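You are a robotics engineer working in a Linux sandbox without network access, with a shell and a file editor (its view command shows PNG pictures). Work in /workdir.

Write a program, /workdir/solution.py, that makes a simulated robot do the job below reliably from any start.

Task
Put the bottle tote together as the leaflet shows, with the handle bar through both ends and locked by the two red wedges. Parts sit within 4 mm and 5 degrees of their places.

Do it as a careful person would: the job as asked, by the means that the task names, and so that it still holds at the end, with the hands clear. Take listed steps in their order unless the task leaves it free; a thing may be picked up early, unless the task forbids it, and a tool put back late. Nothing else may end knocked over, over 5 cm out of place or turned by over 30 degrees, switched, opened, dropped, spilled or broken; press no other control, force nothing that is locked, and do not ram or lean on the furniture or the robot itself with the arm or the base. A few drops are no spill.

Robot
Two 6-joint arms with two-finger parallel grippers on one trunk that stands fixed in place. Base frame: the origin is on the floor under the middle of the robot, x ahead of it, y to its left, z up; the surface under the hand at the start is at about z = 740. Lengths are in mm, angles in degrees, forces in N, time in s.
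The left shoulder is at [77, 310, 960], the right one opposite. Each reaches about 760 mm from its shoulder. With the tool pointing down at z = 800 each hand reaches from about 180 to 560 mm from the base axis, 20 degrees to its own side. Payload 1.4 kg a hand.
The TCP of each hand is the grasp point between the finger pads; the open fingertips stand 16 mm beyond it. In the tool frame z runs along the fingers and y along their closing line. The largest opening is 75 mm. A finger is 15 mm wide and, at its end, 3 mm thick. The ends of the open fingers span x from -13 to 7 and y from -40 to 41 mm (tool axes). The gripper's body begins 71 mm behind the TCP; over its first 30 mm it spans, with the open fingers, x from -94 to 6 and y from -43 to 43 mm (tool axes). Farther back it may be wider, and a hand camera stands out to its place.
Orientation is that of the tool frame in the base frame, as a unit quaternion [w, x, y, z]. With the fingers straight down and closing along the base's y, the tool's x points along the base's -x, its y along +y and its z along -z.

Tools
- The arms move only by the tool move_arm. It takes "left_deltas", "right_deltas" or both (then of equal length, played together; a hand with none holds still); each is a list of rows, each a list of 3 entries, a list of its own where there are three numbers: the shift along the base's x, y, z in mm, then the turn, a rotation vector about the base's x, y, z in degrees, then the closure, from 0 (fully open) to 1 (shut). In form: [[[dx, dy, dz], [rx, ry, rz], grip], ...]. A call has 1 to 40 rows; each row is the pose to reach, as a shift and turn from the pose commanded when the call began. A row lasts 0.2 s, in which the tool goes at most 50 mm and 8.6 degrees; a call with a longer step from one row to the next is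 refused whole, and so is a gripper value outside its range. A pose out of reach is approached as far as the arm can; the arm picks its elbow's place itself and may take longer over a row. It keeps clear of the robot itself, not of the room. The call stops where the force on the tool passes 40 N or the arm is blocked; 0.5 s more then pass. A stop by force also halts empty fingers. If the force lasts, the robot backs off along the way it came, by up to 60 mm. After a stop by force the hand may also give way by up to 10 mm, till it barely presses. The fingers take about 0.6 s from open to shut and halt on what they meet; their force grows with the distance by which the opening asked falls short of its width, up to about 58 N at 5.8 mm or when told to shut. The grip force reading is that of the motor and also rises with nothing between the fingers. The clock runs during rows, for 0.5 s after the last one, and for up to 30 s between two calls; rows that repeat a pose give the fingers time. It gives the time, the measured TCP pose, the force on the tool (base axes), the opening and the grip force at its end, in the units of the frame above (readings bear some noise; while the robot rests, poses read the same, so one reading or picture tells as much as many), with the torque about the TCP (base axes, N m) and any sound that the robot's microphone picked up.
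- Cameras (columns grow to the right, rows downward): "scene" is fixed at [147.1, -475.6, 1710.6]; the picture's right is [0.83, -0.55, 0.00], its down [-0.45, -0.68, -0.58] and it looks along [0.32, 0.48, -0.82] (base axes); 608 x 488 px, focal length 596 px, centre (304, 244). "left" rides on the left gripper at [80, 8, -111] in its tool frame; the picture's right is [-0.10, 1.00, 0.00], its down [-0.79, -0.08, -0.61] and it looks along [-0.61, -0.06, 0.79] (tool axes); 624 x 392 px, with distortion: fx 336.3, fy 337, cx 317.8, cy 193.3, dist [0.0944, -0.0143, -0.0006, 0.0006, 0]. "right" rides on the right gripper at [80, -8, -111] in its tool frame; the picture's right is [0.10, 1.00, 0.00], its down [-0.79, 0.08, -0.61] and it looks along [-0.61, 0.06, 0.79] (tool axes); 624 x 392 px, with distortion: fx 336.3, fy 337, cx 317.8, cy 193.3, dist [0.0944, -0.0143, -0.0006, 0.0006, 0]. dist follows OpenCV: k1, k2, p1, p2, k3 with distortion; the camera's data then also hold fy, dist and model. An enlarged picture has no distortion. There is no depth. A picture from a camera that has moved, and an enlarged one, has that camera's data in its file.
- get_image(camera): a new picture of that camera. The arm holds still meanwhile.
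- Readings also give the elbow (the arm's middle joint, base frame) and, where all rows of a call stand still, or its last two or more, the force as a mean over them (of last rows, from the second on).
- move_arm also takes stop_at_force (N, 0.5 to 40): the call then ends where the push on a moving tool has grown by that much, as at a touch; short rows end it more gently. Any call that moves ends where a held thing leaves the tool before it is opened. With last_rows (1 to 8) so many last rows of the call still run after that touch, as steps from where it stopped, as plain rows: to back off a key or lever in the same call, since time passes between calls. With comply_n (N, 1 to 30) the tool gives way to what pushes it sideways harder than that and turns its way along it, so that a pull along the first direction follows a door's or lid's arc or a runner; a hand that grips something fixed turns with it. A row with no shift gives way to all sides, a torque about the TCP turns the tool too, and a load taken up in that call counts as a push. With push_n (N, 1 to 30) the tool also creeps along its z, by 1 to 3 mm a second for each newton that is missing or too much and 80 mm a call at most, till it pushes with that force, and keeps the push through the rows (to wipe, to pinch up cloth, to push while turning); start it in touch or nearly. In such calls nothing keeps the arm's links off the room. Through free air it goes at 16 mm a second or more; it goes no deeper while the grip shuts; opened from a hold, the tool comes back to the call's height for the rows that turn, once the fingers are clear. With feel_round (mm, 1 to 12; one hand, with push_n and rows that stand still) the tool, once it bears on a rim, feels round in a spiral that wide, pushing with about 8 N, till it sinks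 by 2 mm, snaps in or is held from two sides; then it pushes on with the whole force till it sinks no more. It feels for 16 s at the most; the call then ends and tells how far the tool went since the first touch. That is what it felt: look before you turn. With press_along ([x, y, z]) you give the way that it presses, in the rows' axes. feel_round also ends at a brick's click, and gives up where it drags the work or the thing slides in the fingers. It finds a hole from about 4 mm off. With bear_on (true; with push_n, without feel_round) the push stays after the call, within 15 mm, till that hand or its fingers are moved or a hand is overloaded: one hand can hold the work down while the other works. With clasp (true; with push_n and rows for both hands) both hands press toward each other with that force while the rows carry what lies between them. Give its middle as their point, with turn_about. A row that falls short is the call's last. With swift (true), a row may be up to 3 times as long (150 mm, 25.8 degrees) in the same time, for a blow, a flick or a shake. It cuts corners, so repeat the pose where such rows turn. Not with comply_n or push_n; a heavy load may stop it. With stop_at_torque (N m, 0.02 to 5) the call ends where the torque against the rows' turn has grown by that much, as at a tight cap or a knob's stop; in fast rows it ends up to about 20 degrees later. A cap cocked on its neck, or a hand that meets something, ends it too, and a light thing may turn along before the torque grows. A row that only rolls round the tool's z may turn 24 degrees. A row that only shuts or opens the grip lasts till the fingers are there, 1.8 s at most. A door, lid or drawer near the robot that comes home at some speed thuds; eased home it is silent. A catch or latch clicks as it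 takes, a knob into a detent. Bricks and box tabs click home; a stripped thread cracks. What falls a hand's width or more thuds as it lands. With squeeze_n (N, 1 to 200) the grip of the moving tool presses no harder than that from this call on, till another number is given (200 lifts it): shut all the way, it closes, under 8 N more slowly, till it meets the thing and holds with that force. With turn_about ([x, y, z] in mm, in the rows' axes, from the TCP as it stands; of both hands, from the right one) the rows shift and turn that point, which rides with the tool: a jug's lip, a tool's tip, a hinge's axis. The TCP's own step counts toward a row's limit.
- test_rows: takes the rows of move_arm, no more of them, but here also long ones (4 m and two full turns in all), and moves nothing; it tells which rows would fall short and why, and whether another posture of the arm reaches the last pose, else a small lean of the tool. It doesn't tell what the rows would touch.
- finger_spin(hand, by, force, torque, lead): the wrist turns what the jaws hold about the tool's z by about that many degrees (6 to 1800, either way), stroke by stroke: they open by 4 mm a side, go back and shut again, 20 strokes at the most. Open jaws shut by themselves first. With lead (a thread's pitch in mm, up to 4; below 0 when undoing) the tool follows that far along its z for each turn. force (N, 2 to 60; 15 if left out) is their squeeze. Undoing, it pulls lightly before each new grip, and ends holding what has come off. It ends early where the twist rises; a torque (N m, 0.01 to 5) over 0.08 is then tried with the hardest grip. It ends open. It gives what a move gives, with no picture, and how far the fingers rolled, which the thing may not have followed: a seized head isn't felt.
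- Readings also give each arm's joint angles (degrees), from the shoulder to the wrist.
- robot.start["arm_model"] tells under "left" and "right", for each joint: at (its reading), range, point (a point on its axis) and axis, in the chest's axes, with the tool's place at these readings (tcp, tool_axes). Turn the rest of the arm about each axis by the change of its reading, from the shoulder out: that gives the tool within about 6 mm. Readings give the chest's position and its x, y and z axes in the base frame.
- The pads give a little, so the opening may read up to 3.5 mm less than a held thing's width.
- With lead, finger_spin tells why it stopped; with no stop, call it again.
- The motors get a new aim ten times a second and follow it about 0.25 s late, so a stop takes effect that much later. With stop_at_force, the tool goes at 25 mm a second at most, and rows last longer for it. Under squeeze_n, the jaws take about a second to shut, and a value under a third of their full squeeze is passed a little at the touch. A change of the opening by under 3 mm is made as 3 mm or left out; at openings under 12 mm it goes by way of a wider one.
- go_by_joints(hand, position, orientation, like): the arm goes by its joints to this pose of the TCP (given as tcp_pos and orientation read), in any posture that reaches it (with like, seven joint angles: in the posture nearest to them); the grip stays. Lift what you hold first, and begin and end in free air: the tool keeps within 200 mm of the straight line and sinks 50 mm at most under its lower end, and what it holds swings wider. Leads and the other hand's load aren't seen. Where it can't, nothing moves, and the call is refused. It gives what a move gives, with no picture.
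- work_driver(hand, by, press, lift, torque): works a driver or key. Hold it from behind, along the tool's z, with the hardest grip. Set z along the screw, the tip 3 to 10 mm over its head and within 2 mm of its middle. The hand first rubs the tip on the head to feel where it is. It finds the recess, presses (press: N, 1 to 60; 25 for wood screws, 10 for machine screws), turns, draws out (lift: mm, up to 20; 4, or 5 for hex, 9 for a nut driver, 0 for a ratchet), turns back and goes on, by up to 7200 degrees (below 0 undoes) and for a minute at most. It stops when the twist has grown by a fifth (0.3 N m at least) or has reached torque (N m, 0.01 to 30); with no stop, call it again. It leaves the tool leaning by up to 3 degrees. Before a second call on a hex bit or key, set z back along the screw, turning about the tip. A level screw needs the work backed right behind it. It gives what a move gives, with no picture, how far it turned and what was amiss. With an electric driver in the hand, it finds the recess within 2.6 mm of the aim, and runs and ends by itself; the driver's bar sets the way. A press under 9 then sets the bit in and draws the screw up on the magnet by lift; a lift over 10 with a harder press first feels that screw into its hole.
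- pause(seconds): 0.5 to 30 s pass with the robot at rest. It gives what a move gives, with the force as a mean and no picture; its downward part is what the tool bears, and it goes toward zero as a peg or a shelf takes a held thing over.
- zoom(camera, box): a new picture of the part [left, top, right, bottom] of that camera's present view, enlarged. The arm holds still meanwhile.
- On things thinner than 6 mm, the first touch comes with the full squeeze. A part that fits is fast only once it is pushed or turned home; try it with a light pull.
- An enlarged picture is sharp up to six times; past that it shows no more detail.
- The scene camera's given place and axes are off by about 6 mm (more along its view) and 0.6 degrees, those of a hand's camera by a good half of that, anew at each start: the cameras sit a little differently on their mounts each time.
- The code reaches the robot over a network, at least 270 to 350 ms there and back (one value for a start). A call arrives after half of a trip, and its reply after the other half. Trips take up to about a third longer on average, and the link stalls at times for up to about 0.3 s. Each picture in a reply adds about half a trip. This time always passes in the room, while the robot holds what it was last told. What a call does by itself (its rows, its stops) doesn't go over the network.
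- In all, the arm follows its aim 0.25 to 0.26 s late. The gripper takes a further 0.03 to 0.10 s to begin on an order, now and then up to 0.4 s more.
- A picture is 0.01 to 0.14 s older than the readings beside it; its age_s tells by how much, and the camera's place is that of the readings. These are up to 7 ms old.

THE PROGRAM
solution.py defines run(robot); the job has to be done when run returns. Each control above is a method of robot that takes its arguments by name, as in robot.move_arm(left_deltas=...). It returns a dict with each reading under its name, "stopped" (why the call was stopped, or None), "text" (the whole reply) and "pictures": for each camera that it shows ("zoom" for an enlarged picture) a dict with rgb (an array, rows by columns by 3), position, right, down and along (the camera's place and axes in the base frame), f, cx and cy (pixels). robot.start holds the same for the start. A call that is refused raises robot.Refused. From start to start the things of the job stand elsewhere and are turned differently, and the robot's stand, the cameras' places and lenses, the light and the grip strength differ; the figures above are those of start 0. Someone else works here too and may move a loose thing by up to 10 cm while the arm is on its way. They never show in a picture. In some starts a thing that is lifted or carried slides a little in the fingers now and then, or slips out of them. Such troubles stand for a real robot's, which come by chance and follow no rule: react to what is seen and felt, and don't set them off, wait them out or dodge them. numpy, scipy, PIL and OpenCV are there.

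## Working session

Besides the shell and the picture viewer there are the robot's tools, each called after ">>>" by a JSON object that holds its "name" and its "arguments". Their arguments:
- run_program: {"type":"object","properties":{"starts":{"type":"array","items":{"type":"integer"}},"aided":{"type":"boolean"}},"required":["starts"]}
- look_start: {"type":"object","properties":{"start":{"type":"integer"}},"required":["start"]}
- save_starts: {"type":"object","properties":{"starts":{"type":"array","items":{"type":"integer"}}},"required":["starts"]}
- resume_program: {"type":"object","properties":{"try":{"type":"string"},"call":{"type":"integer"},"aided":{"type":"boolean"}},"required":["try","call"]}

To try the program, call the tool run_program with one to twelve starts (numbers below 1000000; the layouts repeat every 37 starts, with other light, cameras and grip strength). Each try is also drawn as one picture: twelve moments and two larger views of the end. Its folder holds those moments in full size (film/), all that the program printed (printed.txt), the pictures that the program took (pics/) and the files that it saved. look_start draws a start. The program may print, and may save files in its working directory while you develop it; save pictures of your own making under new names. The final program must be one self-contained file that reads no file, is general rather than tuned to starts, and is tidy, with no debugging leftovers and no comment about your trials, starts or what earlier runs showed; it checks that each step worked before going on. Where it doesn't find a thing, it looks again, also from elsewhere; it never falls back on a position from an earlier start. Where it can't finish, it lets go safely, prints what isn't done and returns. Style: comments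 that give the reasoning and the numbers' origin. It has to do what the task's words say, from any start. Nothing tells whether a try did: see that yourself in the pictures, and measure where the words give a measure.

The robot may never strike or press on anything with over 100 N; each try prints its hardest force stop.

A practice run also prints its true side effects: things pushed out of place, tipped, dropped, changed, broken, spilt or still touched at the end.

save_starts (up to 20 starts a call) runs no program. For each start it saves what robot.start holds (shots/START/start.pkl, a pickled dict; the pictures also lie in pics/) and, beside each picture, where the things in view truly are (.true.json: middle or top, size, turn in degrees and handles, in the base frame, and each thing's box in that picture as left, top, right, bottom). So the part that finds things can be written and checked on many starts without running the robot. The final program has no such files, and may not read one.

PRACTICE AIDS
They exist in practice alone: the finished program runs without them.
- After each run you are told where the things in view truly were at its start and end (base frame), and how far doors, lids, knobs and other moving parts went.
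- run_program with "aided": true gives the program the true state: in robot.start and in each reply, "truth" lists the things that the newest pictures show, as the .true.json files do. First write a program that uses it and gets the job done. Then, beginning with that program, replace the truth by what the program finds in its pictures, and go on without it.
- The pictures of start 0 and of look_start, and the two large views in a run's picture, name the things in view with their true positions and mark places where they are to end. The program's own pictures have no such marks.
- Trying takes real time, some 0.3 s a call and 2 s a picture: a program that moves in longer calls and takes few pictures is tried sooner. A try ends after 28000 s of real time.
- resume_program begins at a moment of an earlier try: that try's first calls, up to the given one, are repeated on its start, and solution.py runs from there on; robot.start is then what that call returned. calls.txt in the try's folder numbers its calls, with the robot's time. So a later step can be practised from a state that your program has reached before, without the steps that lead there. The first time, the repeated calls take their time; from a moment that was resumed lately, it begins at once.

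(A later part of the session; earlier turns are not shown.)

```bash
cd /workdir && wc -l src/*.py && cat src/60_eyes.py
```

```text
   248 src/10_geom.py
    53 src/15_kit.py
   374 src/20_vision.py
   109 src/25_search.py
    74 src/30_kin.py
   209 src/40_arm.py
   118 src/45_jobs.py
   433 src/50_plan.py
   332 src/60_eyes.py
   535 src/70_work.py
  2485 total
# ---------------------------------------------------------------------------
# What the robot knows of its bench, and how it keeps that true.
# ---------------------------------------------------------------------------

BOARD_HEIGHT = 755                                    # the table's 740 mm and the board's 15
PARKED = np.array([62, 0, 0, 80, 0, 0.0])             # of the left arm: swung out beside the table
IN_FINGERS = doubt((2.5, 1, 2.5), (1, 2.5, 1))        # in tool axes: the pads fix a part in three ways only
IN_JOINT = doubt((0.5, 0.5, 0.2), (0.7, 0.5, 0.4))    # a seated part may shift and rock within its play
IN_FRAME = doubt((0.3, 0.3, 0.02), (0.02, 0.02, 0.15))  # the floor has 1 mm of room in its frame
LYING = doubt((3, 3, 1), (2, 2, 2))


def ball(centre, radius):
    return centre + radius * np.vstack([np.eye(3), -np.eye(3)])


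class Bench:
    def __init__(self, robot):
        self.robot = robot
        self.floor = Body("floor", FLOOR)
        self.fixtures = [self.floor] + [Body("fixture", solid) for solid in (BOARD, HOLDERS, TABLE, PROPS)]
        self.parts = [Body(name, solid, T) for name, (solid, T) in STORED.items()]
        self.jobs = leaflet()
        self.trunk = Body("trunk", TRUNK)
        self.arms = [Arm(robot, side, self.trunk.T) for side in SHOULDERS]
        self.robot_bodies = [self.trunk] + self.arms[0].bodies + self.arms[1].bodies
        picture = robot.start["pictures"]["scene"]
        self.scene = Camera("scene", placement(picture), self.trunk, picture)

    @property
    def bodies(self):
        return self.fixtures + [part for part in self.parts if not part.lost]

    @property
    def seated(self):
        return [job.part for job in self.jobs if job.part and not job.part.lost]

    @property
    def holder(self):
        return next((arm for arm in self.arms if arm.load), None)

    def to_seat(self, part, job):
        """The step that would put the part exactly in its place."""
        return min((step_between(part.T, self.floor.T @ seat, part.centre) for seat in job.seats), key=np.linalg.norm)

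    def other(self, arm):
        return self.arms[arm is self.arms[0]]

    def obstacles(self, without=None, arm=None):
        """All that stands on the bench; for an arm that is to move, also the other arm and its load."""
        bodies = [self.trunk] + [body for body in self.bodies if body is not without and body.parent is None]
        if arm:
            other = self.other(arm)
            bodies += other.bodies + [other.load] * (other.load not in (None, without))
        return Obstacles([(body.solid, body.T) for body in bodies])

    # -- moving about ---------------------------------------------------------

    def travel(self, arm, angles, opening=None, margin=Route.MARGIN):
        if leeway(angles) <= 0:
            raise Trouble(f"the {arm.side} arm can't reach there")
        widest = arm.opening if arm.load or opening is None else max(opening, arm.opening)
        obstacles = self.obstacles(arm=arm)
        for share in (1, 0.7, 0.45):
            rows = Route(arm, angles, widest, obstacles, share * margin).rows()
            if rows:
                return arm.fly(rows, opening)
        raise Trouble(f"there is no free way for the {arm.side} arm")

    def go_to_first(self, arm, choices, margin):
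        """Take an empty hand to the cheapest of some (cost, joint angles) that it can get to; whether it did."""
        for _, angles in sorted(choices, key=lambda choice: choice[0])[:3]:
            with suppress(Trouble):
                self.travel(arm, angles, WIDE_OPEN, margin)
                return True
        return False

    def parked(self, arm):
        return PARKED * (1 if arm.side == "left" else -1, 1, 1, 1, 1, 1)

    def park(self, arm):
        if not arm.load and np.abs(arm.angles - self.parked(arm)).max() > 5:
            self.travel(arm, self.parked(arm), margin=35)

    # -- looking --------------------------------------------------------------

    def picture(self, camera, around=None):
        """A list of one new view, enlarged to the given points; none if they can't be seen."""
        if around is None:
            picture = self.robot.get_image(camera=camera.name)["pictures"][camera.name]
        else:
            window = camera.window(around)
            if window is None:
                return []
            picture = self.robot.zoom(camera=camera.name, box=window)["pictures"]["zoom"]
        return [View(camera, picture, self.robot_bodies)]

    def place_camera(self, arm, view, steady):
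        """Put the hand where its view matches the steady bodies; the covariance of that, or None if it doesn't."""
        start, best = arm.local, (0, arm.local, None, 0)
        for wider in (0, 1.5, 3.5):
            arm.local = start
            fit = Fit([view], self.bodies, {arm: arm.doubt() + doubt(1.6 * wider, 0.4 * wider)}, steady)
            count, share = fit.support()
            # A wide search finds chance matches too, so it has to do much better.
            if count >= max(1.15 * best[0], 40 if wider else 20) and share >= (0.55 if wider else 0.35):
                best = (count, arm.local, fit.cover, wider)
            if share > 0.7 or fit.sought() < 50:
                break
        _, arm.local, cover, wider = best
        arm.distrust(wider)
        return cover

    def follow(self, part, views, fit):
        """Look farther for a seated part whose edges the fit misses; whether it was found to lean or to have moved."""
        count, share = fit.support([part])
        if share > 0.6 or fit.sought([part]) < 20:
            return False
        before = part.T
        spread = doubt_about(part.T, doubt((1.5, 1.5, 0.8), (5, 0.7, 1)), part.centre)
        found, share = Fit(views, fit.bodies, {part: spread}, [part]).support()
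        if found > 1.25 * count + 5 and share > 0.6:
            return True
        part.T = before
        return False

    def look(self, arms, around=None, part=None, spread=None, thorough=False):
        """Take pictures and bring the hands, the tote and a sought part (with its covariance) up to date."""
        for job in self.jobs:
            if job.part in self.seated:
                # Gravity settles a part on its seat; without this pull the errors of many looks would add up.
                pull = self.to_seat(job.part, job) * (0.2, 0.2, 0.6, 0.2, 0.2, 0.2)
                job.part.T = moved(job.part.T, pull, job.part.centre)
        bodies = self.bodies
        steady = [body for body in bodies if body is not part and body.parent is None]
        expected = {arm: arm.local for arm in arms}
        views, free, placed, sure = [], {}, {}, []
        for arm in arms:
            own = self.picture(arm.camera, around) if around is not None else []
            if not own or not arm.sighted and own[0].f > 1.3 * arm.camera.whole.f:
                own = self.picture(arm.camera) + own
            cover = self.place_camera(arm, own[0], steady)
            free[arm] = arm.doubt()
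            placed[arm] = free[arm] if cover is None else 4 * cover
            sure += [arm] * (cover is not None)
            views += own
        if around is not None:
            eye = self.scene.T[:3, 3]
            if (cast(eye, around - eye, self.robot_bodies)[0] > 1).mean() > 0.4:
                views += self.picture(self.scene, around)
                free[self.scene] = doubt(0.3, 0.02)
        if self.seated:
            free.update({self.floor: IN_FRAME, **{other: IN_JOINT for other in self.seated}})
        if part:
            seek(part, spread, views, bodies, placed, thorough)
            free[part] = spread
        wanted = steady + [part]
        fit = Fit(views, bodies, free, wanted, search=False, expected=expected)
        if sure and any([self.follow(other, views, fit) for other in self.seated if other is not part]):
            fit = Fit(views, bodies, free, wanted, search=False, expected=expected)
        fit.learn_tints()
        for arm in arms:
            if arm in sure or part and self.shown(part, fit):
                arm.learn(fit.doubt_of(arm))
            else:
                arm.refresh()
        if sure:
            for other in self.parts:
                # It should be in plain view and isn't there: it has been knocked or moved.
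                other.lost |= other in steady and fit.sought([other]) >= 30 and fit.support([other])[1] < 0.25
        return fit

    def shown(self, part, fit):
        """Whether the fit's pictures bear out that the part is where it is believed to be, and it has room there."""
        count, share = fit.support([part])
        inside = apply(part.T, part.solid.filling[:200])
        overlap = sum((body.solid.distance(apply(inv(body.T), inside)) < -1).mean() for body in fit.bodies if body is not part)
        return count >= 6 and share >= 0.6 and overlap < 0.2

    def find_board(self):
        """Place the robot and the scene camera relative to the board."""
        given = self.scene.local
        for attempt in range(3):
            self.trunk.T, self.scene.local = np.eye(4), given
            view, = self.picture(self.scene)
            for stand in likely_stands(view, self.bodies, BOARD_HEIGHT):
                self.scene.local, self.trunk.pivot = given, inv(stand)[:3, 3]
                self.stand_at(stand)
                fit = Fit([view], self.bodies, {self.trunk: doubt((12, 12, 2), (0.01, 0.01, 2)), self.scene: doubt(7, 0.6)})
                count, share = fit.support()
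                if count >= 60 and share >= 0.4:
                    self.stand_at(self.trunk.T)
                    fit.learn_tints()
                    return
            # The arms may hide the board: raise them and swing them out, further each time.
            for arm in self.arms:
                out = self.parked(arm) * (1 + attempt / 3, 1, 1, 1, 1, 1) - 15 * np.eye(6)[1]
                raised = np.r_[arm.angles[0], out[1:]]
                arm.move(np.vstack([np.linspace(arm.angles, raised, 12)[1:], np.linspace(raised, out, 20)]))
        raise DeadEnd("the board with the tote's parts isn't to be seen")

    def stand_at(self, T):
        self.trunk.T = T
        for arm in self.arms:
            arm.stand = T
            arm.refresh()

    def overview(self, arm, focus):
        """A picture from well above the focus, from where the arm's errors are least known; a list of one or none."""
        obstacles, choices = self.obstacles(arm=arm), []
        for angles in vantages(arm, focus, (300, 380), steepest=0.6)[:40]:
            with arm.imagined_at(angles):
                news = np.linalg.slogdet(arm.doubt())[1]
                high = arm.T[2, 3] > 130  # above whatever may lie about
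            if high and obstacles.gap(arm.shape(angles, WIDE_OPEN), 50) >= 50:
                choices.append((np.linalg.norm((angles - arm.angles) * Arm.LEVERS) / 400 - news, angles))
        if not self.go_to_first(arm, choices, 45):
            return []
        fit = self.look([arm])
        return [fit.views[0].frozen()] if arm.sighted else []

    def survey(self):
        """Get to know both arms' errors from a few pictures each, and see where every part is."""
        self.find_board()
        views = []
        for arm, side in zip(self.arms, (1, -1)):
            for focus in ((0, 200), (30, 300), (0, 60), (0, 280), (40, 160)):
                views += self.overview(arm, np.array([focus[0], side * focus[1], 20]))
            self.park(arm)
        overhead = [view for y in (-280, 0, 280) for view in self.picture(self.scene, ball(np.array([30, y, 30]), 170))]
        Fit(overhead, self.bodies, {self.scene: doubt(3, 0.2)}).learn_tints()
        views += [view.frozen() for view in overhead]
        Fit(views, self.bodies, {self.floor: doubt((1, 1, 0.1), (0.05, 0.05, 0.4))}, [self.floor])
        # A part that no view can show is taken to be in its holder; it is looked at before it is touched.
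        fits = [Fit(views, self.bodies, {part: LYING}, [part]) for part in self.parts]
        for part, fit in zip(self.parts, fits):
            part.lost |= fit.sought() >= 16 and not (self.shown(part, fit) and fit.weakest(part)[1] > 0.5)
        for part in self.parts:
            if part.lost:
                self.find(part, views)

    def spot(self, part, views, least):
        """Whether the views show the least share of a lost part's edges, where it last was or where its colour is.

        It stays lost as long as they leave its distance open, as a far camera does on its own."""
        def guesses():
            yield [last]
            yield likely_poses(part.solid, views, self.bodies)

        def along(T, mm, roll):
            axis = part.solid.long_axis
            return doubt_about(pose(turn=T[:3, :3]), doubt(mm + mm * axis, np.maximum(mm / 2, roll * axis)), np.zeros(3))

        bodies, last = self.bodies + [part], part.T
        for poses in guesses():
            rough = []
            for part.T in poses:
                for mm, roll in ((7, 12), (5, 5), (2, 2))[part.T is last:]:
                    fit = Fit(views, bodies, {part: along(part.T, mm, roll)}, [part])
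                rough.append((2 * fit.support()[0] - fit.sought(), len(rough), part.T))
            fits = []
            for _, _, part.T in sorted(rough, reverse=True)[:3]:
                fit = seek(part, along(part.T, 2, 2), views, bodies, thorough=True)
                count, share = fit.support()
                if share > least and count >= 10 + part.solid.radius / 6 and self.shown(part, fit):
                    fits.append(fit)
            if fits:
                part.T = best = max(fits, key=lambda fit: fit.score).pose
                part.lost = np.diag(Fit(views, bodies, {part: doubt(15, 15)}, [part], search=False).cover)[:3].max() > 3.5 ** 2
                part.T = best
                return True
        part.T = last
        return False

    def views_of(self, focus):
        """New views of a place on the table from every camera that is free."""
        views = []
        for arm in sorted(self.arms, key=lambda arm: np.linalg.norm(arm.links(arm.angles)[0][:3, 3] - focus)):
            if not arm.load:
                self.park(self.other(arm))
                views += self.overview(arm, focus)
        return views + [view.frozen() for view in self.picture(self.scene, ball(focus, 220))]

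    def find(self, part, views=()):
        """Search for a lost part: in the given views, then around where it was last seen, then all over the table."""
        views, places = list(views), [part.centre] * 2 + list(box((0, -160, 130), (0, -300, 300), (0,)))
        for attempt in range(len(places) + 3):
            # At a part's true pose some 90 % of its edges are found, in deep shadow 70 %.
            if views and self.spot(part, views[-14:], 0.72 if attempt < 3 else 0.6):
                places.insert(0, part.centre)
            if not part.lost or not places:
                break
            views += self.views_of(places.pop(0) * (1, 1, 0))
        return not part.lost

    def post_watcher(self, worker, sweep, angles, focus, mates=(), elsewhere=False):
        """Put the free hand where its camera adds the most to what the others see of the worker's load and its mates.

        sweep: the joint angles through which the worker will go; angles: those at which it matters."""
        watcher, part = self.other(worker), worker.load
        sweep = Obstacles([placed for row in sweep for placed in worker.shape(row, WIDE_OPEN / 2)
                           + [(part.solid, worker.links(row)[-1] @ part.local)]])
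        frames = [watcher.camera, worker.camera, part, *mates]
        weights = np.r_[np.zeros(12), np.tile(np.diag(doubt(1, 1.3)), 1 + len(mates))]  # a degree is 1.3 mm at a joint

        def news(camera):
            """About every 25 mm of a clear edge is a measurement to 0.2 mm, or to half a pixel of the enlargement."""
            view = copy.copy(camera.whole)
            view.screens = self.robot_bodies
            marks = Marks(view, self.bodies, self.bodies)
            slopes = marks.slopes(frames) / marks.scale[:, None]
            worth = (np.linalg.norm(marks.span, axis=1) / marks.scale / 25 * np.where(marks.alike, 0.25, 1)
                     * (np.linalg.norm(marks.point - focus, axis=1) < 170) / (0.2 ** 2 + (0.22 / marks.scale) ** 2))
            return slopes.T * worth @ slopes

        obstacles, choices = self.obstacles(), []
        with worker.imagined_at(angles):
            known = inv(block_diag(doubt(2, 0.4), doubt(2, 0.4), doubt(2, 2), *[IN_JOINT] * len(mates))) + news(worker.camera)
            for row in vantages(watcher, focus, (230, 300, 400)):
                shape = watcher.shape(row, WIDE_OPEN)
                if elsewhere and np.linalg.norm(shape[2][1][:3, 3] - watcher.T[:3, 3]) < 110:
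                    continue
                if len(choices) < 70 and sweep.gap(shape, 35) >= 35 and obstacles.gap(shape, 30) >= 30:
                    with watcher.imagined_at(row):
                        left = np.diag(inv(known + news(watcher.camera) + news(self.scene))) @ weights
                    choices.append((left, row))
        if self.go_to_first(watcher, choices, 28):
            return [watcher]
        self.park(watcher)
        return []
```

```bash
cd /workdir && sed -n 1,420p src/70_work.py
```

```text
# ---------------------------------------------------------------------------
# The work.
# ---------------------------------------------------------------------------

class Assembly(Bench):
    def __init__(self, robot):
        super().__init__(robot)
        self.grasps, self.missing = {}, set()  # the grasps of each solid; the parts that a search hasn't found

    # -- planning -------------------------------------------------------------

    def ways_to_take(self, part, in_joint):
        """Straight up and, where the arm is too short for that, with the part rolled over by the closing fingers."""
        without = self.obstacles(part)
        obstacles = (self.obstacles(), without)
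        if in_joint:
            return [Action(part, [part.T], obstacles, (22, 11), 0)]
        actions = []
        for roll in (0, 7, -7, 14, -14, 21, -21, 28, -28, 35, -35):
            T = moved(part.T, np.r_[0, 0, 0, roll * part.T[:3, 0]], part.centre)
            T = shifted(T, Z * (bottom(part.solid, part.T) - bottom(part.solid, T)))
            if roll and (part.solid not in (RAIL, BAR) or without.gap([(part.solid, shifted(T, 2 * Z))], 1) < -1):
                continue
            lift = next((lift for lift in (25, 35, 50, 70, 100) if without.gap([(part.solid, shifted(T, lift * Z))], 12) >= 12), 130)
            path = [shifted(T, Z * lift * share) for share in (0, 0.5, 1)]
            actions.append(Action(part, path, obstacles, (22, 11), abs(roll) / 7))
        return actions

    def ways_to_drag(self, part):
        """The straight ways along which the part can slide that end where it has the most and the best grasps."""
        without, actions = self.obstacles(part), []
        obstacles = (self.obstacles(), without)
        grasps = [self.grasps[part.solid]] + ([Grasps.in_notches(part.solid)] if part.solid in NOTCHES else [])

        def free(T):
            return without.gap([(part.solid, shifted(T, 3 * Z))], 1) > -1

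        for heading in Rotation.from_euler("Z", np.arange(0, 360, 15)[:, None], degrees=True).apply(X):
            path = list(takewhile(free, (shifted(part.T, mm * heading) for mm in range(0, 161, 10))))
            for count in range(len(path), 2, -5):
                *_, end = takewhile(free, (shifted(path[count - 1], -mm * Z) for mm in range(0, 100, 3)))
                take = Action(part, [shifted(end, 3 * Z), shifted(end, 40 * Z)], obstacles, (22,), 0)
                ease = sum(np.exp(-Options(arm, kind, [take]).guess / 3).sum() for arm in self.arms for kind in grasps)
                actions.append(Action(part, path[:count], obstacles, (0,), count / 5 - 2 * np.log(ease + 1e-3)))
        return sorted(actions, key=lambda action: action.cost)[:12]

    def ways_to_put(self, job, part):
        without, actions = self.obstacles(part), []
        for way in [way for way in job.ways if way.holds(part)] or job.ways:
            with_part = Obstacles(without.placed + [(job.solid, way.at(way.stop))])
            path = [way.at(left) for left in way.stations(way.stop, way.start, 25)]
            actions.append(Action(part, path, (with_part, without), (16, 9), way.cost, way))
        return actions

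    def plan(self, job, parts, holder=None):
        """The next grip towards the job's end: (grip,) to take a part up or put it in, or two and their meeting."""
        if job.solid not in self.grasps:
            self.grasps[job.solid] = Grasps.of(job.solid)
        grasps, best = self.grasps[job.solid].shunning(job.failed), (np.inf, None)
        for part in parts:
            to_put, in_joint = self.ways_to_put(job, part), job.holds(part)
            putting = [Options(arm, grasps, to_put) for arm in self.arms]
            if holder:
                held = Grasps.held_by(holder).shunning(job.failed)
                firsts = [held.grip(holder, 0, 0)]
                if not held.inside:
                    grip = Options(holder, held, to_put, degrees=0.5, mm=-1).grip(0)
                    best = (grip.cost, (grip,))
            else:
                to_take = self.ways_to_take(part, in_joint)
                taking = [Options(arm, grasps, to_take) for arm in self.arms]
                for pair in zip(taking, putting):
                    cost, grip = one_hand_plan(*pair, best[0])
                    best = (cost, (grip,)) if grip else best
            # Below this cost no relay could be cheaper; and a part in its joints is only pushed home.
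            if best[0] > HANDOVER_COST + (4 if holder else 8) and not in_joint:
                if not holder:
                    if job.solid in NOTCHES:
                        notches = Grasps.in_notches(job.solid).shunning(job.failed)
                        taking += [Options(arm, notches, to_take[:1], mm=0.3) for arm in self.arms]
                    firsts = [grip for options in taking for grip in options.shortlist(36)]
                lasts = [grip for options in putting for grip in options.shortlist(16)]
                plain = RANDOM.permutation(np.flatnonzero(grasps.costs < 0.3))[:16]
                spares = [grasps.grip(arm, index, 1) for arm in self.arms for index in plain]
                cost, relay = relay_plan(job.solid, firsts, lasts, spares, self.obstacles(part), best[0])
                best = (cost, relay if holder else relay[:1]) if relay else best
        return best[1] if np.isfinite(best[0]) else None

    # -- taking ---------------------------------------------------------------

    def in_fingers(self, arm, scale=1):
        return doubt_about(arm.T, IN_FINGERS * scale ** 2, arm.load.centre)

    def see_load(self, arms, around=None, scale=1.5, thorough=True):
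        """Measure how the first arm's load lies in its fingers."""
        arm, part, believed = arms[0], arms[0].load, arms[0].load.local
        around = ball(part.centre, part.solid.radius + 30) if around is None else around
        if not self.shown(part, self.look(arms, around, part, self.in_fingers(arm, scale), thorough)):
            part.local = believed
            raise Trouble(f"the {part.name} can't be made out in the hand")

    def see_load_from_aside(self, arm):
        """With the other hand's camera too, from up to three places.  A load that none of them shows is lost."""
        for attempt in range(3):
            watcher = self.post_watcher(arm, [arm.angles], arm.angles, arm.load.centre, elsewhere=attempt > 0)
            with suppress(Trouble):
                return self.see_load([arm, *watcher])
        arm.load.lost = True
        raise Trouble(f"the {arm.load.name} can't be made out in the hand")

    def check_grasp(self, arm, grasp, room):
        """room: how far the hand's body may be from where the planned grasp puts it."""
        if np.abs(apply(inv(arm.load.local), PALM.corners) - apply(grasp, PALM.corners)).max() > room:
            raise Trouble(f"the {arm.load.name} has slid in the fingers")

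    def reach_for(self, grip, part, hand, arms, spread):
        """Look at the part from where the hand stands back, and go in to hand, the tool's pose in the part's frame."""
        arm, believed = grip.arm, part.T
        around = np.vstack([ball(apply(part.T, hand[:3, 3]), 100), apply(part.T, part.solid.corners)])
        if not self.shown(part, self.look(arms, around, part, spread, thorough=True)):
            part.T, part.lost = believed, part.parent is None
            raise Trouble(f"the {part.name} isn't where it was")
        if np.abs(misplacement(part, believed)).max() > 12:
            raise Trouble(f"the {part.name} has moved")
        for by in (grip.back - 8, 12, 0, 0):
            goal = backed(part.T @ hand, by)
            if np.linalg.norm(step_between(arm.T, goal)[:3]) > 1.2:
                arm.slide([goal], pace=8)
                arm.allow_for_lag()

    def go_to(self, grip):
        """Bring the hand to the beginning of an action on a part that lies about."""
        arm, part, hand = grip.arm, grip.action.part, grip.action.path[0] @ grip.grasp
        self.park(self.other(arm))
        self.travel(arm, arm.angles_for(backed(hand, grip.back)), grip.opening)
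        self.reach_for(grip, part, inv(part.T) @ hand, [arm], LYING)

    def shut(self, grip, part):
        arm = grip.arm
        # Told to shut, or to go 6 mm farther than they can, the fingers press with their full force.
        arm.move(opening=grip.width + 7 if grip.inside else 0, rest=3)
        if arm.empty or not -4.5 < arm.opening - grip.width < 3.5:
            opening = arm.opening
            self.withdraw(grip)
            raise Trouble(f"the fingers shut to {opening:.0f} mm on a width of {grip.width:.0f} mm")
        part.T = arm.T @ inv(grip.grasp)
        arm.hold(part)

    def withdraw(self, grip, right_by=np.zeros(3)):
        """Take the strain off the arm, open the fingers and draw them back.

        right_by: the way that the barely open fingertips go first, to stand a leaning part upright."""
        arm = grip.arm
        if arm.load:
            arm.let_go()
        arm.lag = np.zeros(6)
        arm.move([arm.angles], rest=1)
        if np.linalg.norm(right_by) > 3:
            arm.move(opening=grip.width + 7, rest=2)
            # Swinging about the wrist takes no more reach.
            wrist = arm.links(arm.angles)[3][:3, 3]
            lever = arm.T[:3, 3] - wrist
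            arm.slide([moved(arm.T, np.r_[0, 0, 0, np.degrees(np.cross(lever, right_by) / (lever @ lever))], wrist)], pace=3, rest=2)
        arm.move(opening=grip.opening, rest=2)
        clear = next((by for by in np.arange(grip.back, 0, -8) if leeway(arm.angles_for(backed(arm.T, by))) > 0), 0)
        arm.slide([backed(arm.T, clear)], pace=8)

    def take_up(self, grip):
        """Lift a part and see that it has come along: one that slips now falls back and is caught higher up."""
        arm, part, lift = grip.arm, grip.action.part, grip.action.path[-1][2, 3] - grip.action.path[0][2, 3]
        self.go_to(grip)
        self.shut(grip, part)
        if not lift:
            return
        ground = part.T
        arm.slide([shifted(arm.T, lift * Z)])
        try:
            self.see_load([arm])
            self.check_grasp(arm, grip.grasp, 14)
        except Trouble:
            part.local = inv(grip.grasp)
            self.see_load_from_aside(arm)
        risen = bottom(part.solid, part.T) - bottom(part.solid, ground)
        if risen < lift / 2:
            # It is still in its holder, where it can safely be let go.
            arm.slide([shifted(arm.T, (ground @ inv(part.local) - arm.T)[2, 3] * Z)])
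            self.withdraw(grip)
            part.T = ground
            raise Trouble(f"the {part.name} has slid in the fingers")
        if risen < lift - 5:
            arm.slide([shifted(arm.T, (lift - risen) * Z)])

    def hand_over(self, giver, taker, meeting):
        part, giver, taker = giver.arm.load, giver.in_the_air(), taker.in_the_air()
        self.park(taker.arm)
        self.travel(giver.arm, giver.arm.angles_for(meeting @ giver.grasp))
        # Face to face, both hands will see a plate edge-on; so the taker first has a look from the side.
        self.see_load_from_aside(giver.arm)
        self.check_grasp(giver.arm, giver.grasp, 14)
        self.travel(taker.arm, taker.arm.angles_for(backed(part.T @ taker.grasp)), taker.opening)
        self.reach_for(taker, part, taker.grasp, self.arms, self.in_fingers(giver.arm))
        self.shut(taker, part)
        self.withdraw(giver)
        self.park(giver.arm)

    def lay_down(self, arm):
        """Put the load on the bare table in front of the board, as flat as the grasp allows."""
        part, obstacles, actions = arm.load, self.obstacles(arm.load), []
        above, margin = (30 + part.solid.radius, 50) if part.lost else (30, Route.MARGIN)  # it may hang lower than known
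        for upright, yaw, y in product(UPRIGHTS, (0, 45), (-240, -80, 80, 240)):
            T = pose(turn=yaw * Z) @ pose(turn=upright) @ pose(-part.solid.centre)
            height = -bottom(part.solid, T)
            T = shifted(T, (-195, y, TABLE.corners[:, 2].max() + height + 1))
            if obstacles.gap([(part.solid, T)], 1) > 0:
                actions.append(Action(part, [T, shifted(T, above * Z)], (obstacles, obstacles), (16,), height / 5))
        grip = Options(arm, Grasps.held_by(arm), actions).grip(0)
        if not grip.action:
            raise Trouble(f"there is no place to lay the {part.name} down")
        self.park(self.other(arm))
        self.travel(arm, arm.angles_for(grip.action.path[1] @ grip.grasp), margin=margin)
        for goal in between(arm.T, grip.action.path[0] @ grip.grasp, int(above / 15)):
            arm.slide([goal])
            if arm.strayed:  # it has touched down
                break
        part.lost = True
        self.withdraw(grip)

    def drag(self, part):
        """Draw a part that can't be grasped to where it can, with the shut fingertips pressed on its top."""
        actions, tips = self.ways_to_drag(part), Grasps.on_top(part)
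        grips = [grip for arm in self.arms if actions for grip in Options(arm, tips, actions).shortlist(1)]
        if grips:
            grip = min(grips, key=lambda grip: grip.cost)
            arm, path = grip.arm, grip.action.path
            self.go_to(grip)
            part.lost = True
            # 10 mm beyond the touch, the soft arm presses with some 2 N.  That and the friction bend it aside
            # by as much again, so the command is made to lead the fingertips.
            start, lead = arm.T, np.zeros(3)
            for T, down in [(path[0], 6), (path[0], 10)] + [(T, 13) for T in path + path[-1:]]:
                goal = shifted(start, T[:3, 3] - path[0][:3, 3])
                arm.move(np.linspace(arm.wanted, arm.angles_for(shifted(goal, lead - down * Z)), 4)[1:], rest=1)
                lead = np.clip(lead + 0.8 * (goal - arm.T)[:3, 3] * (1, 1, 0), -30, 30)
            arm.slide([shifted(goal, 8 * Z)])
            self.withdraw(grip)
        part.lost = True

    # -- putting in -----------------------------------------------------------

    def mate(self, solid, point):
        return min((body for body in [self.floor] + [job.part for job in self.jobs] if body and body.solid is solid),
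                   key=lambda body: np.linalg.norm(body.centre - point))

    def drift(self, job):
        """The shift and yaw that take the job's seat to where its mates really are."""
        middle, rows, offsets = job.seats[0][:3, 3], [0.1 * np.eye(3)], [np.zeros(3)]
        for solid, point, axes in job.joints:
            mate = self.mate(solid, point)
            seats = next((other.seats for other in self.jobs if other.part is mate), [np.eye(4)])
            seat = max(seats, key=lambda seat: seat[:3, 0] @ mate.T[:3, 0])
            offset = apply(mate.T @ inv(seat), point) - point
            rows.append([[*axis[:2], np.radians(np.cross(point - middle, axis)[2])] for axis in axes])
            offsets.append(np.dot(axes, offset))
        x, y, yaw = np.linalg.lstsq(np.vstack(rows), np.concatenate(offsets), rcond=None)[0]
        return moved(np.eye(4), np.array([x, y, 0, 0, 0, yaw]), middle)

    def put_in(self, job, grip):
        arm, way, part = grip.arm, grip.action.way, grip.arm.load
        if not way.holds(part):
            self.park(self.other(arm))
            self.travel(arm, arm.angles_for(way.at(way.start) @ grip.grasp))
        insertion = Insertion(self, job, arm, way)
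        try:
            insertion.run()
        except Trouble:
            if arm.load:
                insertion.retreat()
            raise
        seat, across = self.drift(job) @ way.seat, arm.T[:3, 1]
        pinched = apply(inv(part.local), 10 * Z)
        self.withdraw(grip, across * (across @ (apply(seat, pinched) - apply(part.T, pinched))))
        fit = self.look(insertion.arms, insertion.around(0), part, doubt((1.5, 1.5, 1 + way.stop), 2))
        part.lost = not (self.shown(part, fit) and self.sits(part, job))
        # The parts before it may have been disturbed.
        for other in self.jobs:
            if other.part and not self.sits(other.part, other):
                other.part.lost = True

    def sits(self, part, job):
        """Within 3 mm and 3.5 degrees, which leaves some of the 4 and 5 allowed for what the pictures may be off."""
        step = self.to_seat(part, job)
        return part.parent is None and np.linalg.norm(step[:3]) < 3 and np.linalg.norm(step[3:]) < 3.5

    def loose(self, job):
        return [part for part in self.parts if part.solid is job.solid and part not in self.seated]

    def take_stock(self):
        """Search for what is lost and tick off what is in its place; the first job that isn't done, if any."""
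        for part in self.parts:
            # A loaded hand can't search and hides much, so only the tote's own parts are looked for meanwhile.
            urgent = not self.holder or any(job.part is part for job in self.jobs)
            if part.lost and urgent and part not in self.missing and not self.find(part):
                self.missing.add(part)
        for job in self.jobs:
            job.part = next((part for part in self.bodies if part.solid is job.solid and self.sits(part, job)), None)
        job = next((job for job in self.jobs if not job.part), None)
        # What hid a missing part may have gone into the tote by the time that it is needed.
        if job and not self.holder and all(part.lost for part in self.loose(job)) and not any(map(self.find, self.loose(job))):
            raise DeadEnd(f"the {job.name} is nowhere to be seen")
        return job

    def step(self, job, upset):
        """Take up, pass on or put in a part for the job.  upset: the last step went wrong."""
        holder, loose = self.holder, [part for part in self.loose(job) if not part.lost]
        if holder and holder.load not in loose:
            return self.lay_down(holder)
        if holder and upset:
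            self.see_load_from_aside(holder)
        parts = [holder.load] if holder else list(filter(job.holds, loose)) or loose
        plan = self.plan(job, parts, holder)
        if not plan:
            print(f"there is no grasp that gets the {job.name} to its place")
            return self.lay_down(holder) if holder else self.drag(parts[RANDOM.integers(len(parts))])
        try:
            if not holder:
                self.take_up(*plan)
            elif len(plan) == 1:
                self.put_in(job, *plan)
            else:
                self.hand_over(*plan)
        except Trouble:
            if not any(part.lost for part in parts):
                job.failed.append(plan[:2][-1].grasp)
            raise

    def inspect(self):
        """Look the finished tote over from both sides."""
        for arm in self.arms:
            self.park(self.other(arm))
            self.overview(arm, 100 * Z)

    def assemble(self):
        steps, surveyed, inspected, upset = Counter(), False, False, False
        for _ in range(120):
            try:
                if not surveyed:
                    self.survey()
                    surveyed = True
                job = self.take_stock()
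                if not job and inspected:
                    return
                steps[job] += 1
                if job and steps[job] > 16:  # a job takes two to four
                    raise DeadEnd(f"the {job.name} couldn't be put in")
                inspected = not job
                self.step(job, upset) if job else self.inspect()
                upset = False
            except Trouble as trouble:
                print(trouble)
                upset = True
        raise DeadEnd("too much went wrong")

    def leave(self):
        """Lay down whatever is still held and take both hands out of the way, in up to four tries."""
        for arm in 4 * sorted(self.arms, key=lambda arm: not arm.load):
            try:
                self.lay_down(arm) if arm.load else self.park(arm)
            except Trouble as trouble:
                print(trouble)


class Insertion:
    """Takes a held part along its way, looking after every step.

    Each small move ends about 0.5 mm off by chance, and the joints allow 0.75 mm.  So the part is lined up
    just before each gate and tried; where it doesn't pass, it is lifted and tried again.  It is never dragged,
    as the parts that it meets stand loose.  The arm is so soft that a miss presses with 1 or 2 N only."""

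    def __init__(self, assembly, job, arm, way):
        self.assembly, self.job, self.arm, self.way, self.part = assembly, job, arm, way, arm.load
        self.mates = list({assembly.mate(solid, point) for solid, point, _ in job.joints} - {assembly.floor})
        self.arms, self.watched = [arm], None  # those whose cameras look on, and the gate that they are set for
        self.grasp, self.misses, self.nudge = inv(self.part.local), 0, 0

    def around(self, left):
        """Points that take in the joints that the part is in or about to enter, and as much of it as is near them."""
        joints = np.array([point for _, point, _ in self.job.joints], float)
        gaps = self.part.solid.distance(apply(inv(self.way.at(left)), joints))
        joints = joints[gaps < gaps.min() + 80]
        corners, middle = apply(self.way.at(left), self.part.solid.corners), joints.mean(0)
        return np.vstack([ball(point, 45) for point in joints] + [middle + np.clip(corners - middle, -110, 110)])

    def goal(self, left):
        return self.assembly.drift(self.job) @ self.way.at(left)

    @property
    def left(self):
        """The distance that the part's most backward corner still has to go."""
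        about = -misplacement(self.part, self.goal(0)).mean(0) @ self.way.heading
        return about - (misplacement(self.part, self.goal(about)) @ self.way.heading).min()

    @property
    def lean(self):
        """How far the mates have been pushed along the way."""
        return (self.goal(0) - self.assembly.floor.T @ self.way.at(0))[:3, 3] @ self.way.heading

    @property
    def astray(self):
        """How far to the side of its way the part's leading end is."""
        heading, off = self.way.heading, misplacement(self.part, self.goal(self.left))
        ahead = apply(self.part.T, self.part.solid.corners) @ heading
        return np.abs((off - np.outer(off @ heading, heading))[ahead > ahead.max() - 22]).max()

    def measure(self, scale=0.4, thorough=False):
        self.assembly.see_load(self.arms, self.around(self.left), scale, thorough)
        self.assembly.check_grasp(self.arm, self.grasp, 20)

    def advance(self, *stops, aside=np.zeros(3)):
        """Go along the way till these distances are left, one after another."""
        stations = [self.left]
```

```bash
cd /workdir && sed -n 420,540p src/70_work.py; cat src/40_arm.py
```

```text
        stations = [self.left]
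        for stop in stops:
            stations += self.way.stations(stations[-1], stop, 5 if abs(stations[-1] - stop) > 15 else 2)[1:]
        self.arm.slide([shifted(self.goal(left), aside) @ inv(self.part.local) for left in stations[1:]])

    def retreat(self):
        if self.left < self.way.gates[0]:
            self.advance(self.way.start)
        else:
            self.arm.slide([shifted(self.arm.T, -10 * self.way.heading)])

    def scatter(self):
        """After a few misses the pictures are suspect, and the aim is scattered more and more."""
        return np.cross(self.way.heading, RANDOM.normal(size=3)) * min(0.12 * self.misses, 1.2)

    def post_watcher(self, gate, elsewhere=False):
        way, arm = self.way, self.arm

        def angles(left, by=0):
            return arm.angles_for(backed(way.at(left) @ inv(self.part.local), by))

        sweep = [angles(left) for left in way.stations(way.start, way.stop, 40)] + [angles(way.stop, BACK)]
        if leeway(angles(gate + 3)) > -5:
            self.arms = [arm] + self.assembly.post_watcher(arm, [row for row in sweep if leeway(row) > -5], angles(gate + 3),
                                                           self.around(gate).mean(0), self.mates, elsewhere)
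        self.watched = gate

    def circle(self, gate):
        """The floor stands firm in its frame, so a part may bear on it lightly and circle till it drops in."""
        share = np.linspace(0, 1, 34)
        radius = min(1.5 + 0.25 * self.misses, 3) * np.sin(np.pi * share)
        asides = radius[:, None] * np.c_[np.cos(25 * share), np.sin(25 * share), 0 * share]
        lefts = gate + np.interp(share, (0, 0.12, 0.85, 1), (2, -2, -4, -6))
        self.arm.slide([shifted(self.goal(left), aside) @ inv(self.part.local) for left, aside in zip(lefts, asides)])

    def try_gate(self, gate):
        """Try up to three times, by the readings alone, to get 6 mm past a gate; else end 3 mm before it."""
        for _ in range(3):
            if self.astray > 1.5 or self.left < gate + 1.5:
                self.advance(gate + 3)
            if self.mates:
                self.advance(gate + 2, gate - 6, aside=self.scatter())
            else:
                self.circle(gate)
            if self.left < gate - 2.5:
                return
            self.misses += 1
        self.advance(gate + 3)

    def push_home(self):
        """Push a little beyond the stop; whether the part is there.  The more pushes it has withstood, the
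        more of what seems to be left is put down to the pictures."""
        stop = self.way.stop
        if self.misses and self.left > stop + 3:
            self.advance(self.left + 3)
        self.advance(stop - min(3 + self.misses, 7), aside=self.scatter())
        self.measure()
        self.misses += 1
        return self.left < stop + min(1 + 0.75 * self.misses, 3.25)

    def centre(self):
        """Bring the bar a step nearer to lying evenly in upright ends; whether it does.

        The least friction takes the ends' tops along by some 7 mm.  So the bar is first centred in the leaning
        ends and then drawn back together with them.  Where it sticks, it is nudged harder and harder."""
        before, near = self.left, min(1 + 0.06 * self.misses, 1.5)
        if abs(before) > near:
            self.advance(-self.nudge, 0)
        else:
            self.advance(self.lean)
        self.measure()
        self.misses += 1
        stuck = abs(before) > near and self.left / before > 0.5
        self.nudge = np.clip(self.nudge + 0.8 * self.left, -9, 9) if stuck else 0
        return abs(self.left) < near and abs(self.lean) < 1.5 * near

    def run(self):
        way, stage = self.way, None
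        self.post_watcher(way.gates[-1] if self.left < way.gates[-1] + 100 else way.gates[0])
        self.measure(1.5, thorough=True)
        for _ in range(30):
            left, missed = self.left, self.misses
            gate = next((gate for gate in way.gates if gate < left + 2.5), None)
            self.misses, stage = self.misses if gate == stage else 0, gate
            if self.misses > 15:
                break
            if gate is None:
                if not way.bottoms and self.watched:
                    # The bar's nose has come out behind the second end, where the watcher may not see it.
                    self.post_watcher(0)
                    self.measure()
                if self.push_home() if way.bottoms else self.centre():
                    return
                continue
            if abs(gate - self.watched) > 100:
                self.post_watcher(gate)
            if left > gate + 10:
                self.advance(max(gate + 5, left - 50))
                self.arm.allow_for_lag()
            else:
                self.try_gate(gate)
            # Six misses in a row are hardly chance: look from somewhere else.
            suspect = self.misses // 6 > missed // 6
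            if suspect:
                self.post_watcher(gate, elsewhere=True)
            self.measure(1.5 if suspect else 0.4, thorough=suspect)
        raise Trouble(f"the {self.job.name} doesn't go in")


def run(robot):
    assembly = Assembly(robot)
    try:
        assembly.assemble()
    except DeadEnd as reason:
        print(f"Not finished: {reason}.  Still to go in:", ", ".join(job.name for job in assembly.jobs if not job.part))
    assembly.leave()
class Trouble(Exception):
    """A step didn't go as planned; the caller takes stock and tries again."""


class DeadEnd(Exception):
    """There is nothing left to try."""


class Arm(Frame):
    """One arm.  As a frame it is the true pose of the tool in the world.

    The readings are up to 6 degrees off.  Most of that is explained by constant errors, which a Kalman
    filter learns from the pictures of the hand's camera; the rest holds only near the last picture."""

    OFFSETS, SHOULDER, MOUNT, REST = slice(0, 6), slice(6, 9), slice(9, 15), slice(15, 21)
    SPREAD = np.r_[0.8, 0.6, 1, 3, 1.5, 3, 12, 6, 6, [3.5] * 3, [0.4] * 3, [1.6] * 3, [0.4] * 3]
    LEVERS = np.array([8, 8, 6, 4, 3.5, 3])  # about how many mm the hand and its load move per degree of a joint
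    # Measured between aims and readings: a joint gives by so many degrees per N m of a load, and its friction
    # leaves it so many degrees behind.
    GIVE = np.array([0.8, 0.8, 0.9, 5.5, 5.5, 5.5])
    FRICTION = np.array([0.12, 0.34, 0.36, 0.36, 0.25, 0.25])

    def __init__(self, robot, side, stand):
        super().__init__(pivot=(0, 0, -100))
        self.robot, self.side, self.stand = robot, side, stand
        self.errors, self.cover = np.zeros(21), np.diag(self.SPREAD ** 2)
        self.load, self.reading = None, None
        self.drag = np.zeros(6)  # from -1 to 1: the way that each joint last moved
        self.lag = np.zeros(6)   # by how much the joints fall short beyond what give and friction explain
        self._read(robot.start)
        self.aim, self.wanted, self.asked = self.reading, self.angles, self.opening
        picture = robot.start["pictures"][side]
        self.mount = inv(self.reading) @ placement(picture)
        self.camera = Camera(side, self.mount, self, picture)
        self.bodies = [Body(side, solid, parent=self) for solid in FINGERS + [PALM] + LIMBS]
        self.refresh()
        self.sighted = False  # whether its camera has been placed by a picture since the last long move

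    def _read(self, reply):
        w, x, y, z = reply[self.side + "_orientation"]
        self.reading = pose(reply[self.side + "_tcp_pos"], Rotation.from_quat([x, y, z, w]).as_matrix())
        self.opening = reply[self.side + "_opening"]
        # The joint readings are given to a tenth of a degree only; the pose gives the angles more finely.
        self.angles = angles_for(SHOULDERS[self.side], self.reading)
        if np.isnan(self.angles).any():
            swing, shoulder, _, elbow, pitch, yaw, roll = reply[self.side + "_joint angles"]
            self.angles = np.array([-swing, shoulder, elbow - 90, pitch, yaw - 90, -roll])

    @property
    def empty(self):
        """Whether the fingers have got to where they were told; any part holds them off by 4.5 mm or more."""
        return abs(self.opening - self.asked) < 3

    def refresh(self):
        self.T = self.links(self.angles)[-1]
        self.camera.local = moved(self.mount, self.errors[self.MOUNT])
        for body, (_, T) in zip(self.bodies, self.shape(self.angles, self.opening)):
            body.T = T

    def links(self, angles, errors=None):
        """True poses of the joints and the tool for angles as read."""
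        errors = self.errors if errors is None else errors
        poses = [self.stand @ T for T in chain(SHOULDERS[self.side] + errors[self.SHOULDER], angles + errors[self.OFFSETS])]
        return poses[:-1] + [poses[-1] @ pose(*errors[self.REST].reshape(2, 3))]

    def angles_for(self, T):
        """The angles that would be read with the tool truly at T."""
        T = inv(self.stand) @ T @ inv(pose(*self.errors[self.REST].reshape(2, 3)))
        return angles_for(SHOULDERS[self.side] + self.errors[self.SHOULDER], T) - self.errors[self.OFFSETS]

    def shape(self, angles, opening):
        poses = self.links(angles)
        return hand_at(poses[-1], opening) + list(zip(LIMBS, poses[1:4]))

    def _view_slopes(self):
        """How the camera moves, as a step of this frame, per unit of each error."""
        now, *nudged = [self.links(self.angles, errors)[-1] @ moved(self.mount, errors[self.MOUNT])
                        for errors in self.errors + 0.01 * np.eye(22, 21, -1)]
        return np.array([step_between(now, T, self.centre) for T in nudged]).T / 0.01

    def doubt(self):
        """The covariance of the camera's pose as the filter expects it, as a step of this frame."""
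        slopes = self._view_slopes()
        return slopes @ self.cover @ slopes.T

    def learn(self, cover):
        """Take in that a fit has put the camera where it is now, with this covariance."""
        seen, load = self.camera.T, self.load and self.load.T
        self.refresh()
        slopes = self._view_slopes()
        prior = slopes @ self.cover @ slopes.T
        gain = self.cover @ slopes.T @ inv(prior)
        self.cover = self.cover - gain @ (prior - cover) @ gain.T
        for _ in range(3):
            self.errors = self.errors + gain @ step_between(self.camera.T, seen, self.centre)
            self.refresh()
        if self.load:
            self.load.T = load
        self._forget(6)
        self.sighted = True

    def distrust(self, factor):
        """The pictures put the hand much farther off than the filter expects."""
        self.cover[self.REST, self.REST] += np.diag(factor * self.SPREAD[self.REST]) ** 2

    def _forget(self, travel):
        """What the model misses is alike over about 200 mm of travel."""
        keep = np.ones(21)
        keep[self.REST] = np.exp(-travel / 200)
        self.cover = self.cover * np.outer(keep, keep) + np.diag((1 - keep ** 2) * self.SPREAD ** 2)
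        return keep

    def aim_for(self, angles):
        """The command with which the soft joints come to rest at these angles."""
        return chain(SHOULDERS[self.side], angles + self.sag(angles) + self.FRICTION * self.drag + self.lag)[-1]

    def move(self, angles=(), opening=None, rest=0):
        """Run through the joint angles, one to a row; then stay for rest rows."""
        self.asked = self.asked if opening is None else opening
        if np.isnan(angles).any():
            raise Trouble(f"the {self.side} arm can't reach there")
        aims = [self.aim]
        for last, row in zip([self.angles, *angles], angles):
            self.drag += (np.sign(row - last) - self.drag) * (1 - np.exp(-np.abs(row - last) / 0.25))
            self.wanted = row
            aim = self.aim_for(row)
            step = step_between(aims[-1], aim)
            # A row may go 50 mm and 8.6 degrees.
            aims += between(aims[-1], aim, 1 + int(max(np.linalg.norm(step[:3]) / 45, np.linalg.norm(step[3:]) / 8)))
        aims = aims[1:] + [aims[-1]] * rest
        for batch in np.array_split(aims, 1 + (len(aims) - 1) // 40):
            steps = [step_between(self.aim, aim).round(3).tolist() for aim in batch]
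            rows = [[step[:3], step[3:], float(np.clip(1 - self.asked / WIDE_OPEN, 0, 1))] for step in steps]
            try:
                reply = self.robot.move_arm(**{self.side + "_deltas": rows})
            except self.robot.Refused as refusal:
                raise Trouble(f"a move of the {self.side} arm was refused: {refusal}") from refusal
            before, self.aim = self.angles, batch[-1]
            self._read(reply)
            travel = np.linalg.norm((self.angles - before) * self.LEVERS)
            self.errors = self.errors * self._forget(travel)
            self.sighted &= travel < 1
            self.refresh()
            if reply["stopped"] or "out of reach" in reply["text"]:
                # The command now stands about where the arm does.
                self.aim, self.lag = self.reading, np.zeros(6)
            if self.load and self.empty:
                self.load.lost = True
                self.let_go()
                raise Trouble("the part slipped out of the fingers")
            if reply["stopped"] or "out of reach" in reply["text"]:
                raise Trouble(f"the {self.side} arm was stopped: {reply['stopped'] or 'out of reach'}")

    @property
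    def strayed(self):
        """Whether the hand is well beyond the 6 mm and 1.5 degrees by which it may miss its goal in free air."""
        return np.linalg.norm(step_between(self.links(self.wanted)[-1], self.T) * (1, 1, 1, 5, 5, 5)) > 16

    def fly(self, rows, opening):
        """Move through what should be free air."""
        rows, self.lag = np.array([self.angles, *rows]), np.zeros(6)
        if self.strayed:
            # Nothing holds the hand off, so the robot's command isn't where the sum of all rows would put it.
            self.aim = self.aim_for(self.angles)
        self.move(rows[1:], opening, rest=2)
        if self.strayed:
            reached = np.linalg.norm((rows - self.angles) * self.LEVERS, axis=1).argmin()
            self.move(rows[max(reached - 5, 0):][::-1], rest=2)
            raise Trouble(f"the {self.side} arm didn't get where it was sent")

    def slide(self, poses, pace=6, rest=1):
        """Take the tool on straight lines through true poses, at pace mm a row."""
        path = [self.T]
        for T in poses:
            step = step_between(path[-1], T)
            path += between(path[-1], T, 1 + int(np.linalg.norm(step * (1, 1, 1, 2, 2, 2)) / pace))
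        self.move(self.angles_for(np.array(path[1:])), rest=rest)

    def sag(self, angles):
        """How far the joints give under the load."""
        if not self.load:
            return 0
        poses = chain(np.zeros(3), angles)
        middle = apply(poses[-1] @ self.load.local, self.load.solid.filling.mean(0))
        levers = [np.cross(middle - T[:3, 3], Z) @ T[:3, :3] @ axis for T, axis in zip(poses, JOINT_AXES)]
        return self.GIVE * levers * self.load.solid.weight / 1000

    def allow_for_lag(self, share=0.25):
        """After a move through free air: the next one will fall short in much the same way."""
        self.lag = np.clip(self.lag + share * (self.wanted - self.angles), -0.8, 0.8)

    @contextmanager
    def imagined_at(self, angles):
        real, self.angles = self.angles, angles
        self.refresh()
        yield
        self.angles = real
        self.refresh()

    def hold(self, part):
        self.load = part
        part.ride_on(self)

    def let_go(self):
        if self.load.parent is self:
            self.load.ride_on(None)
        self.load = None
```

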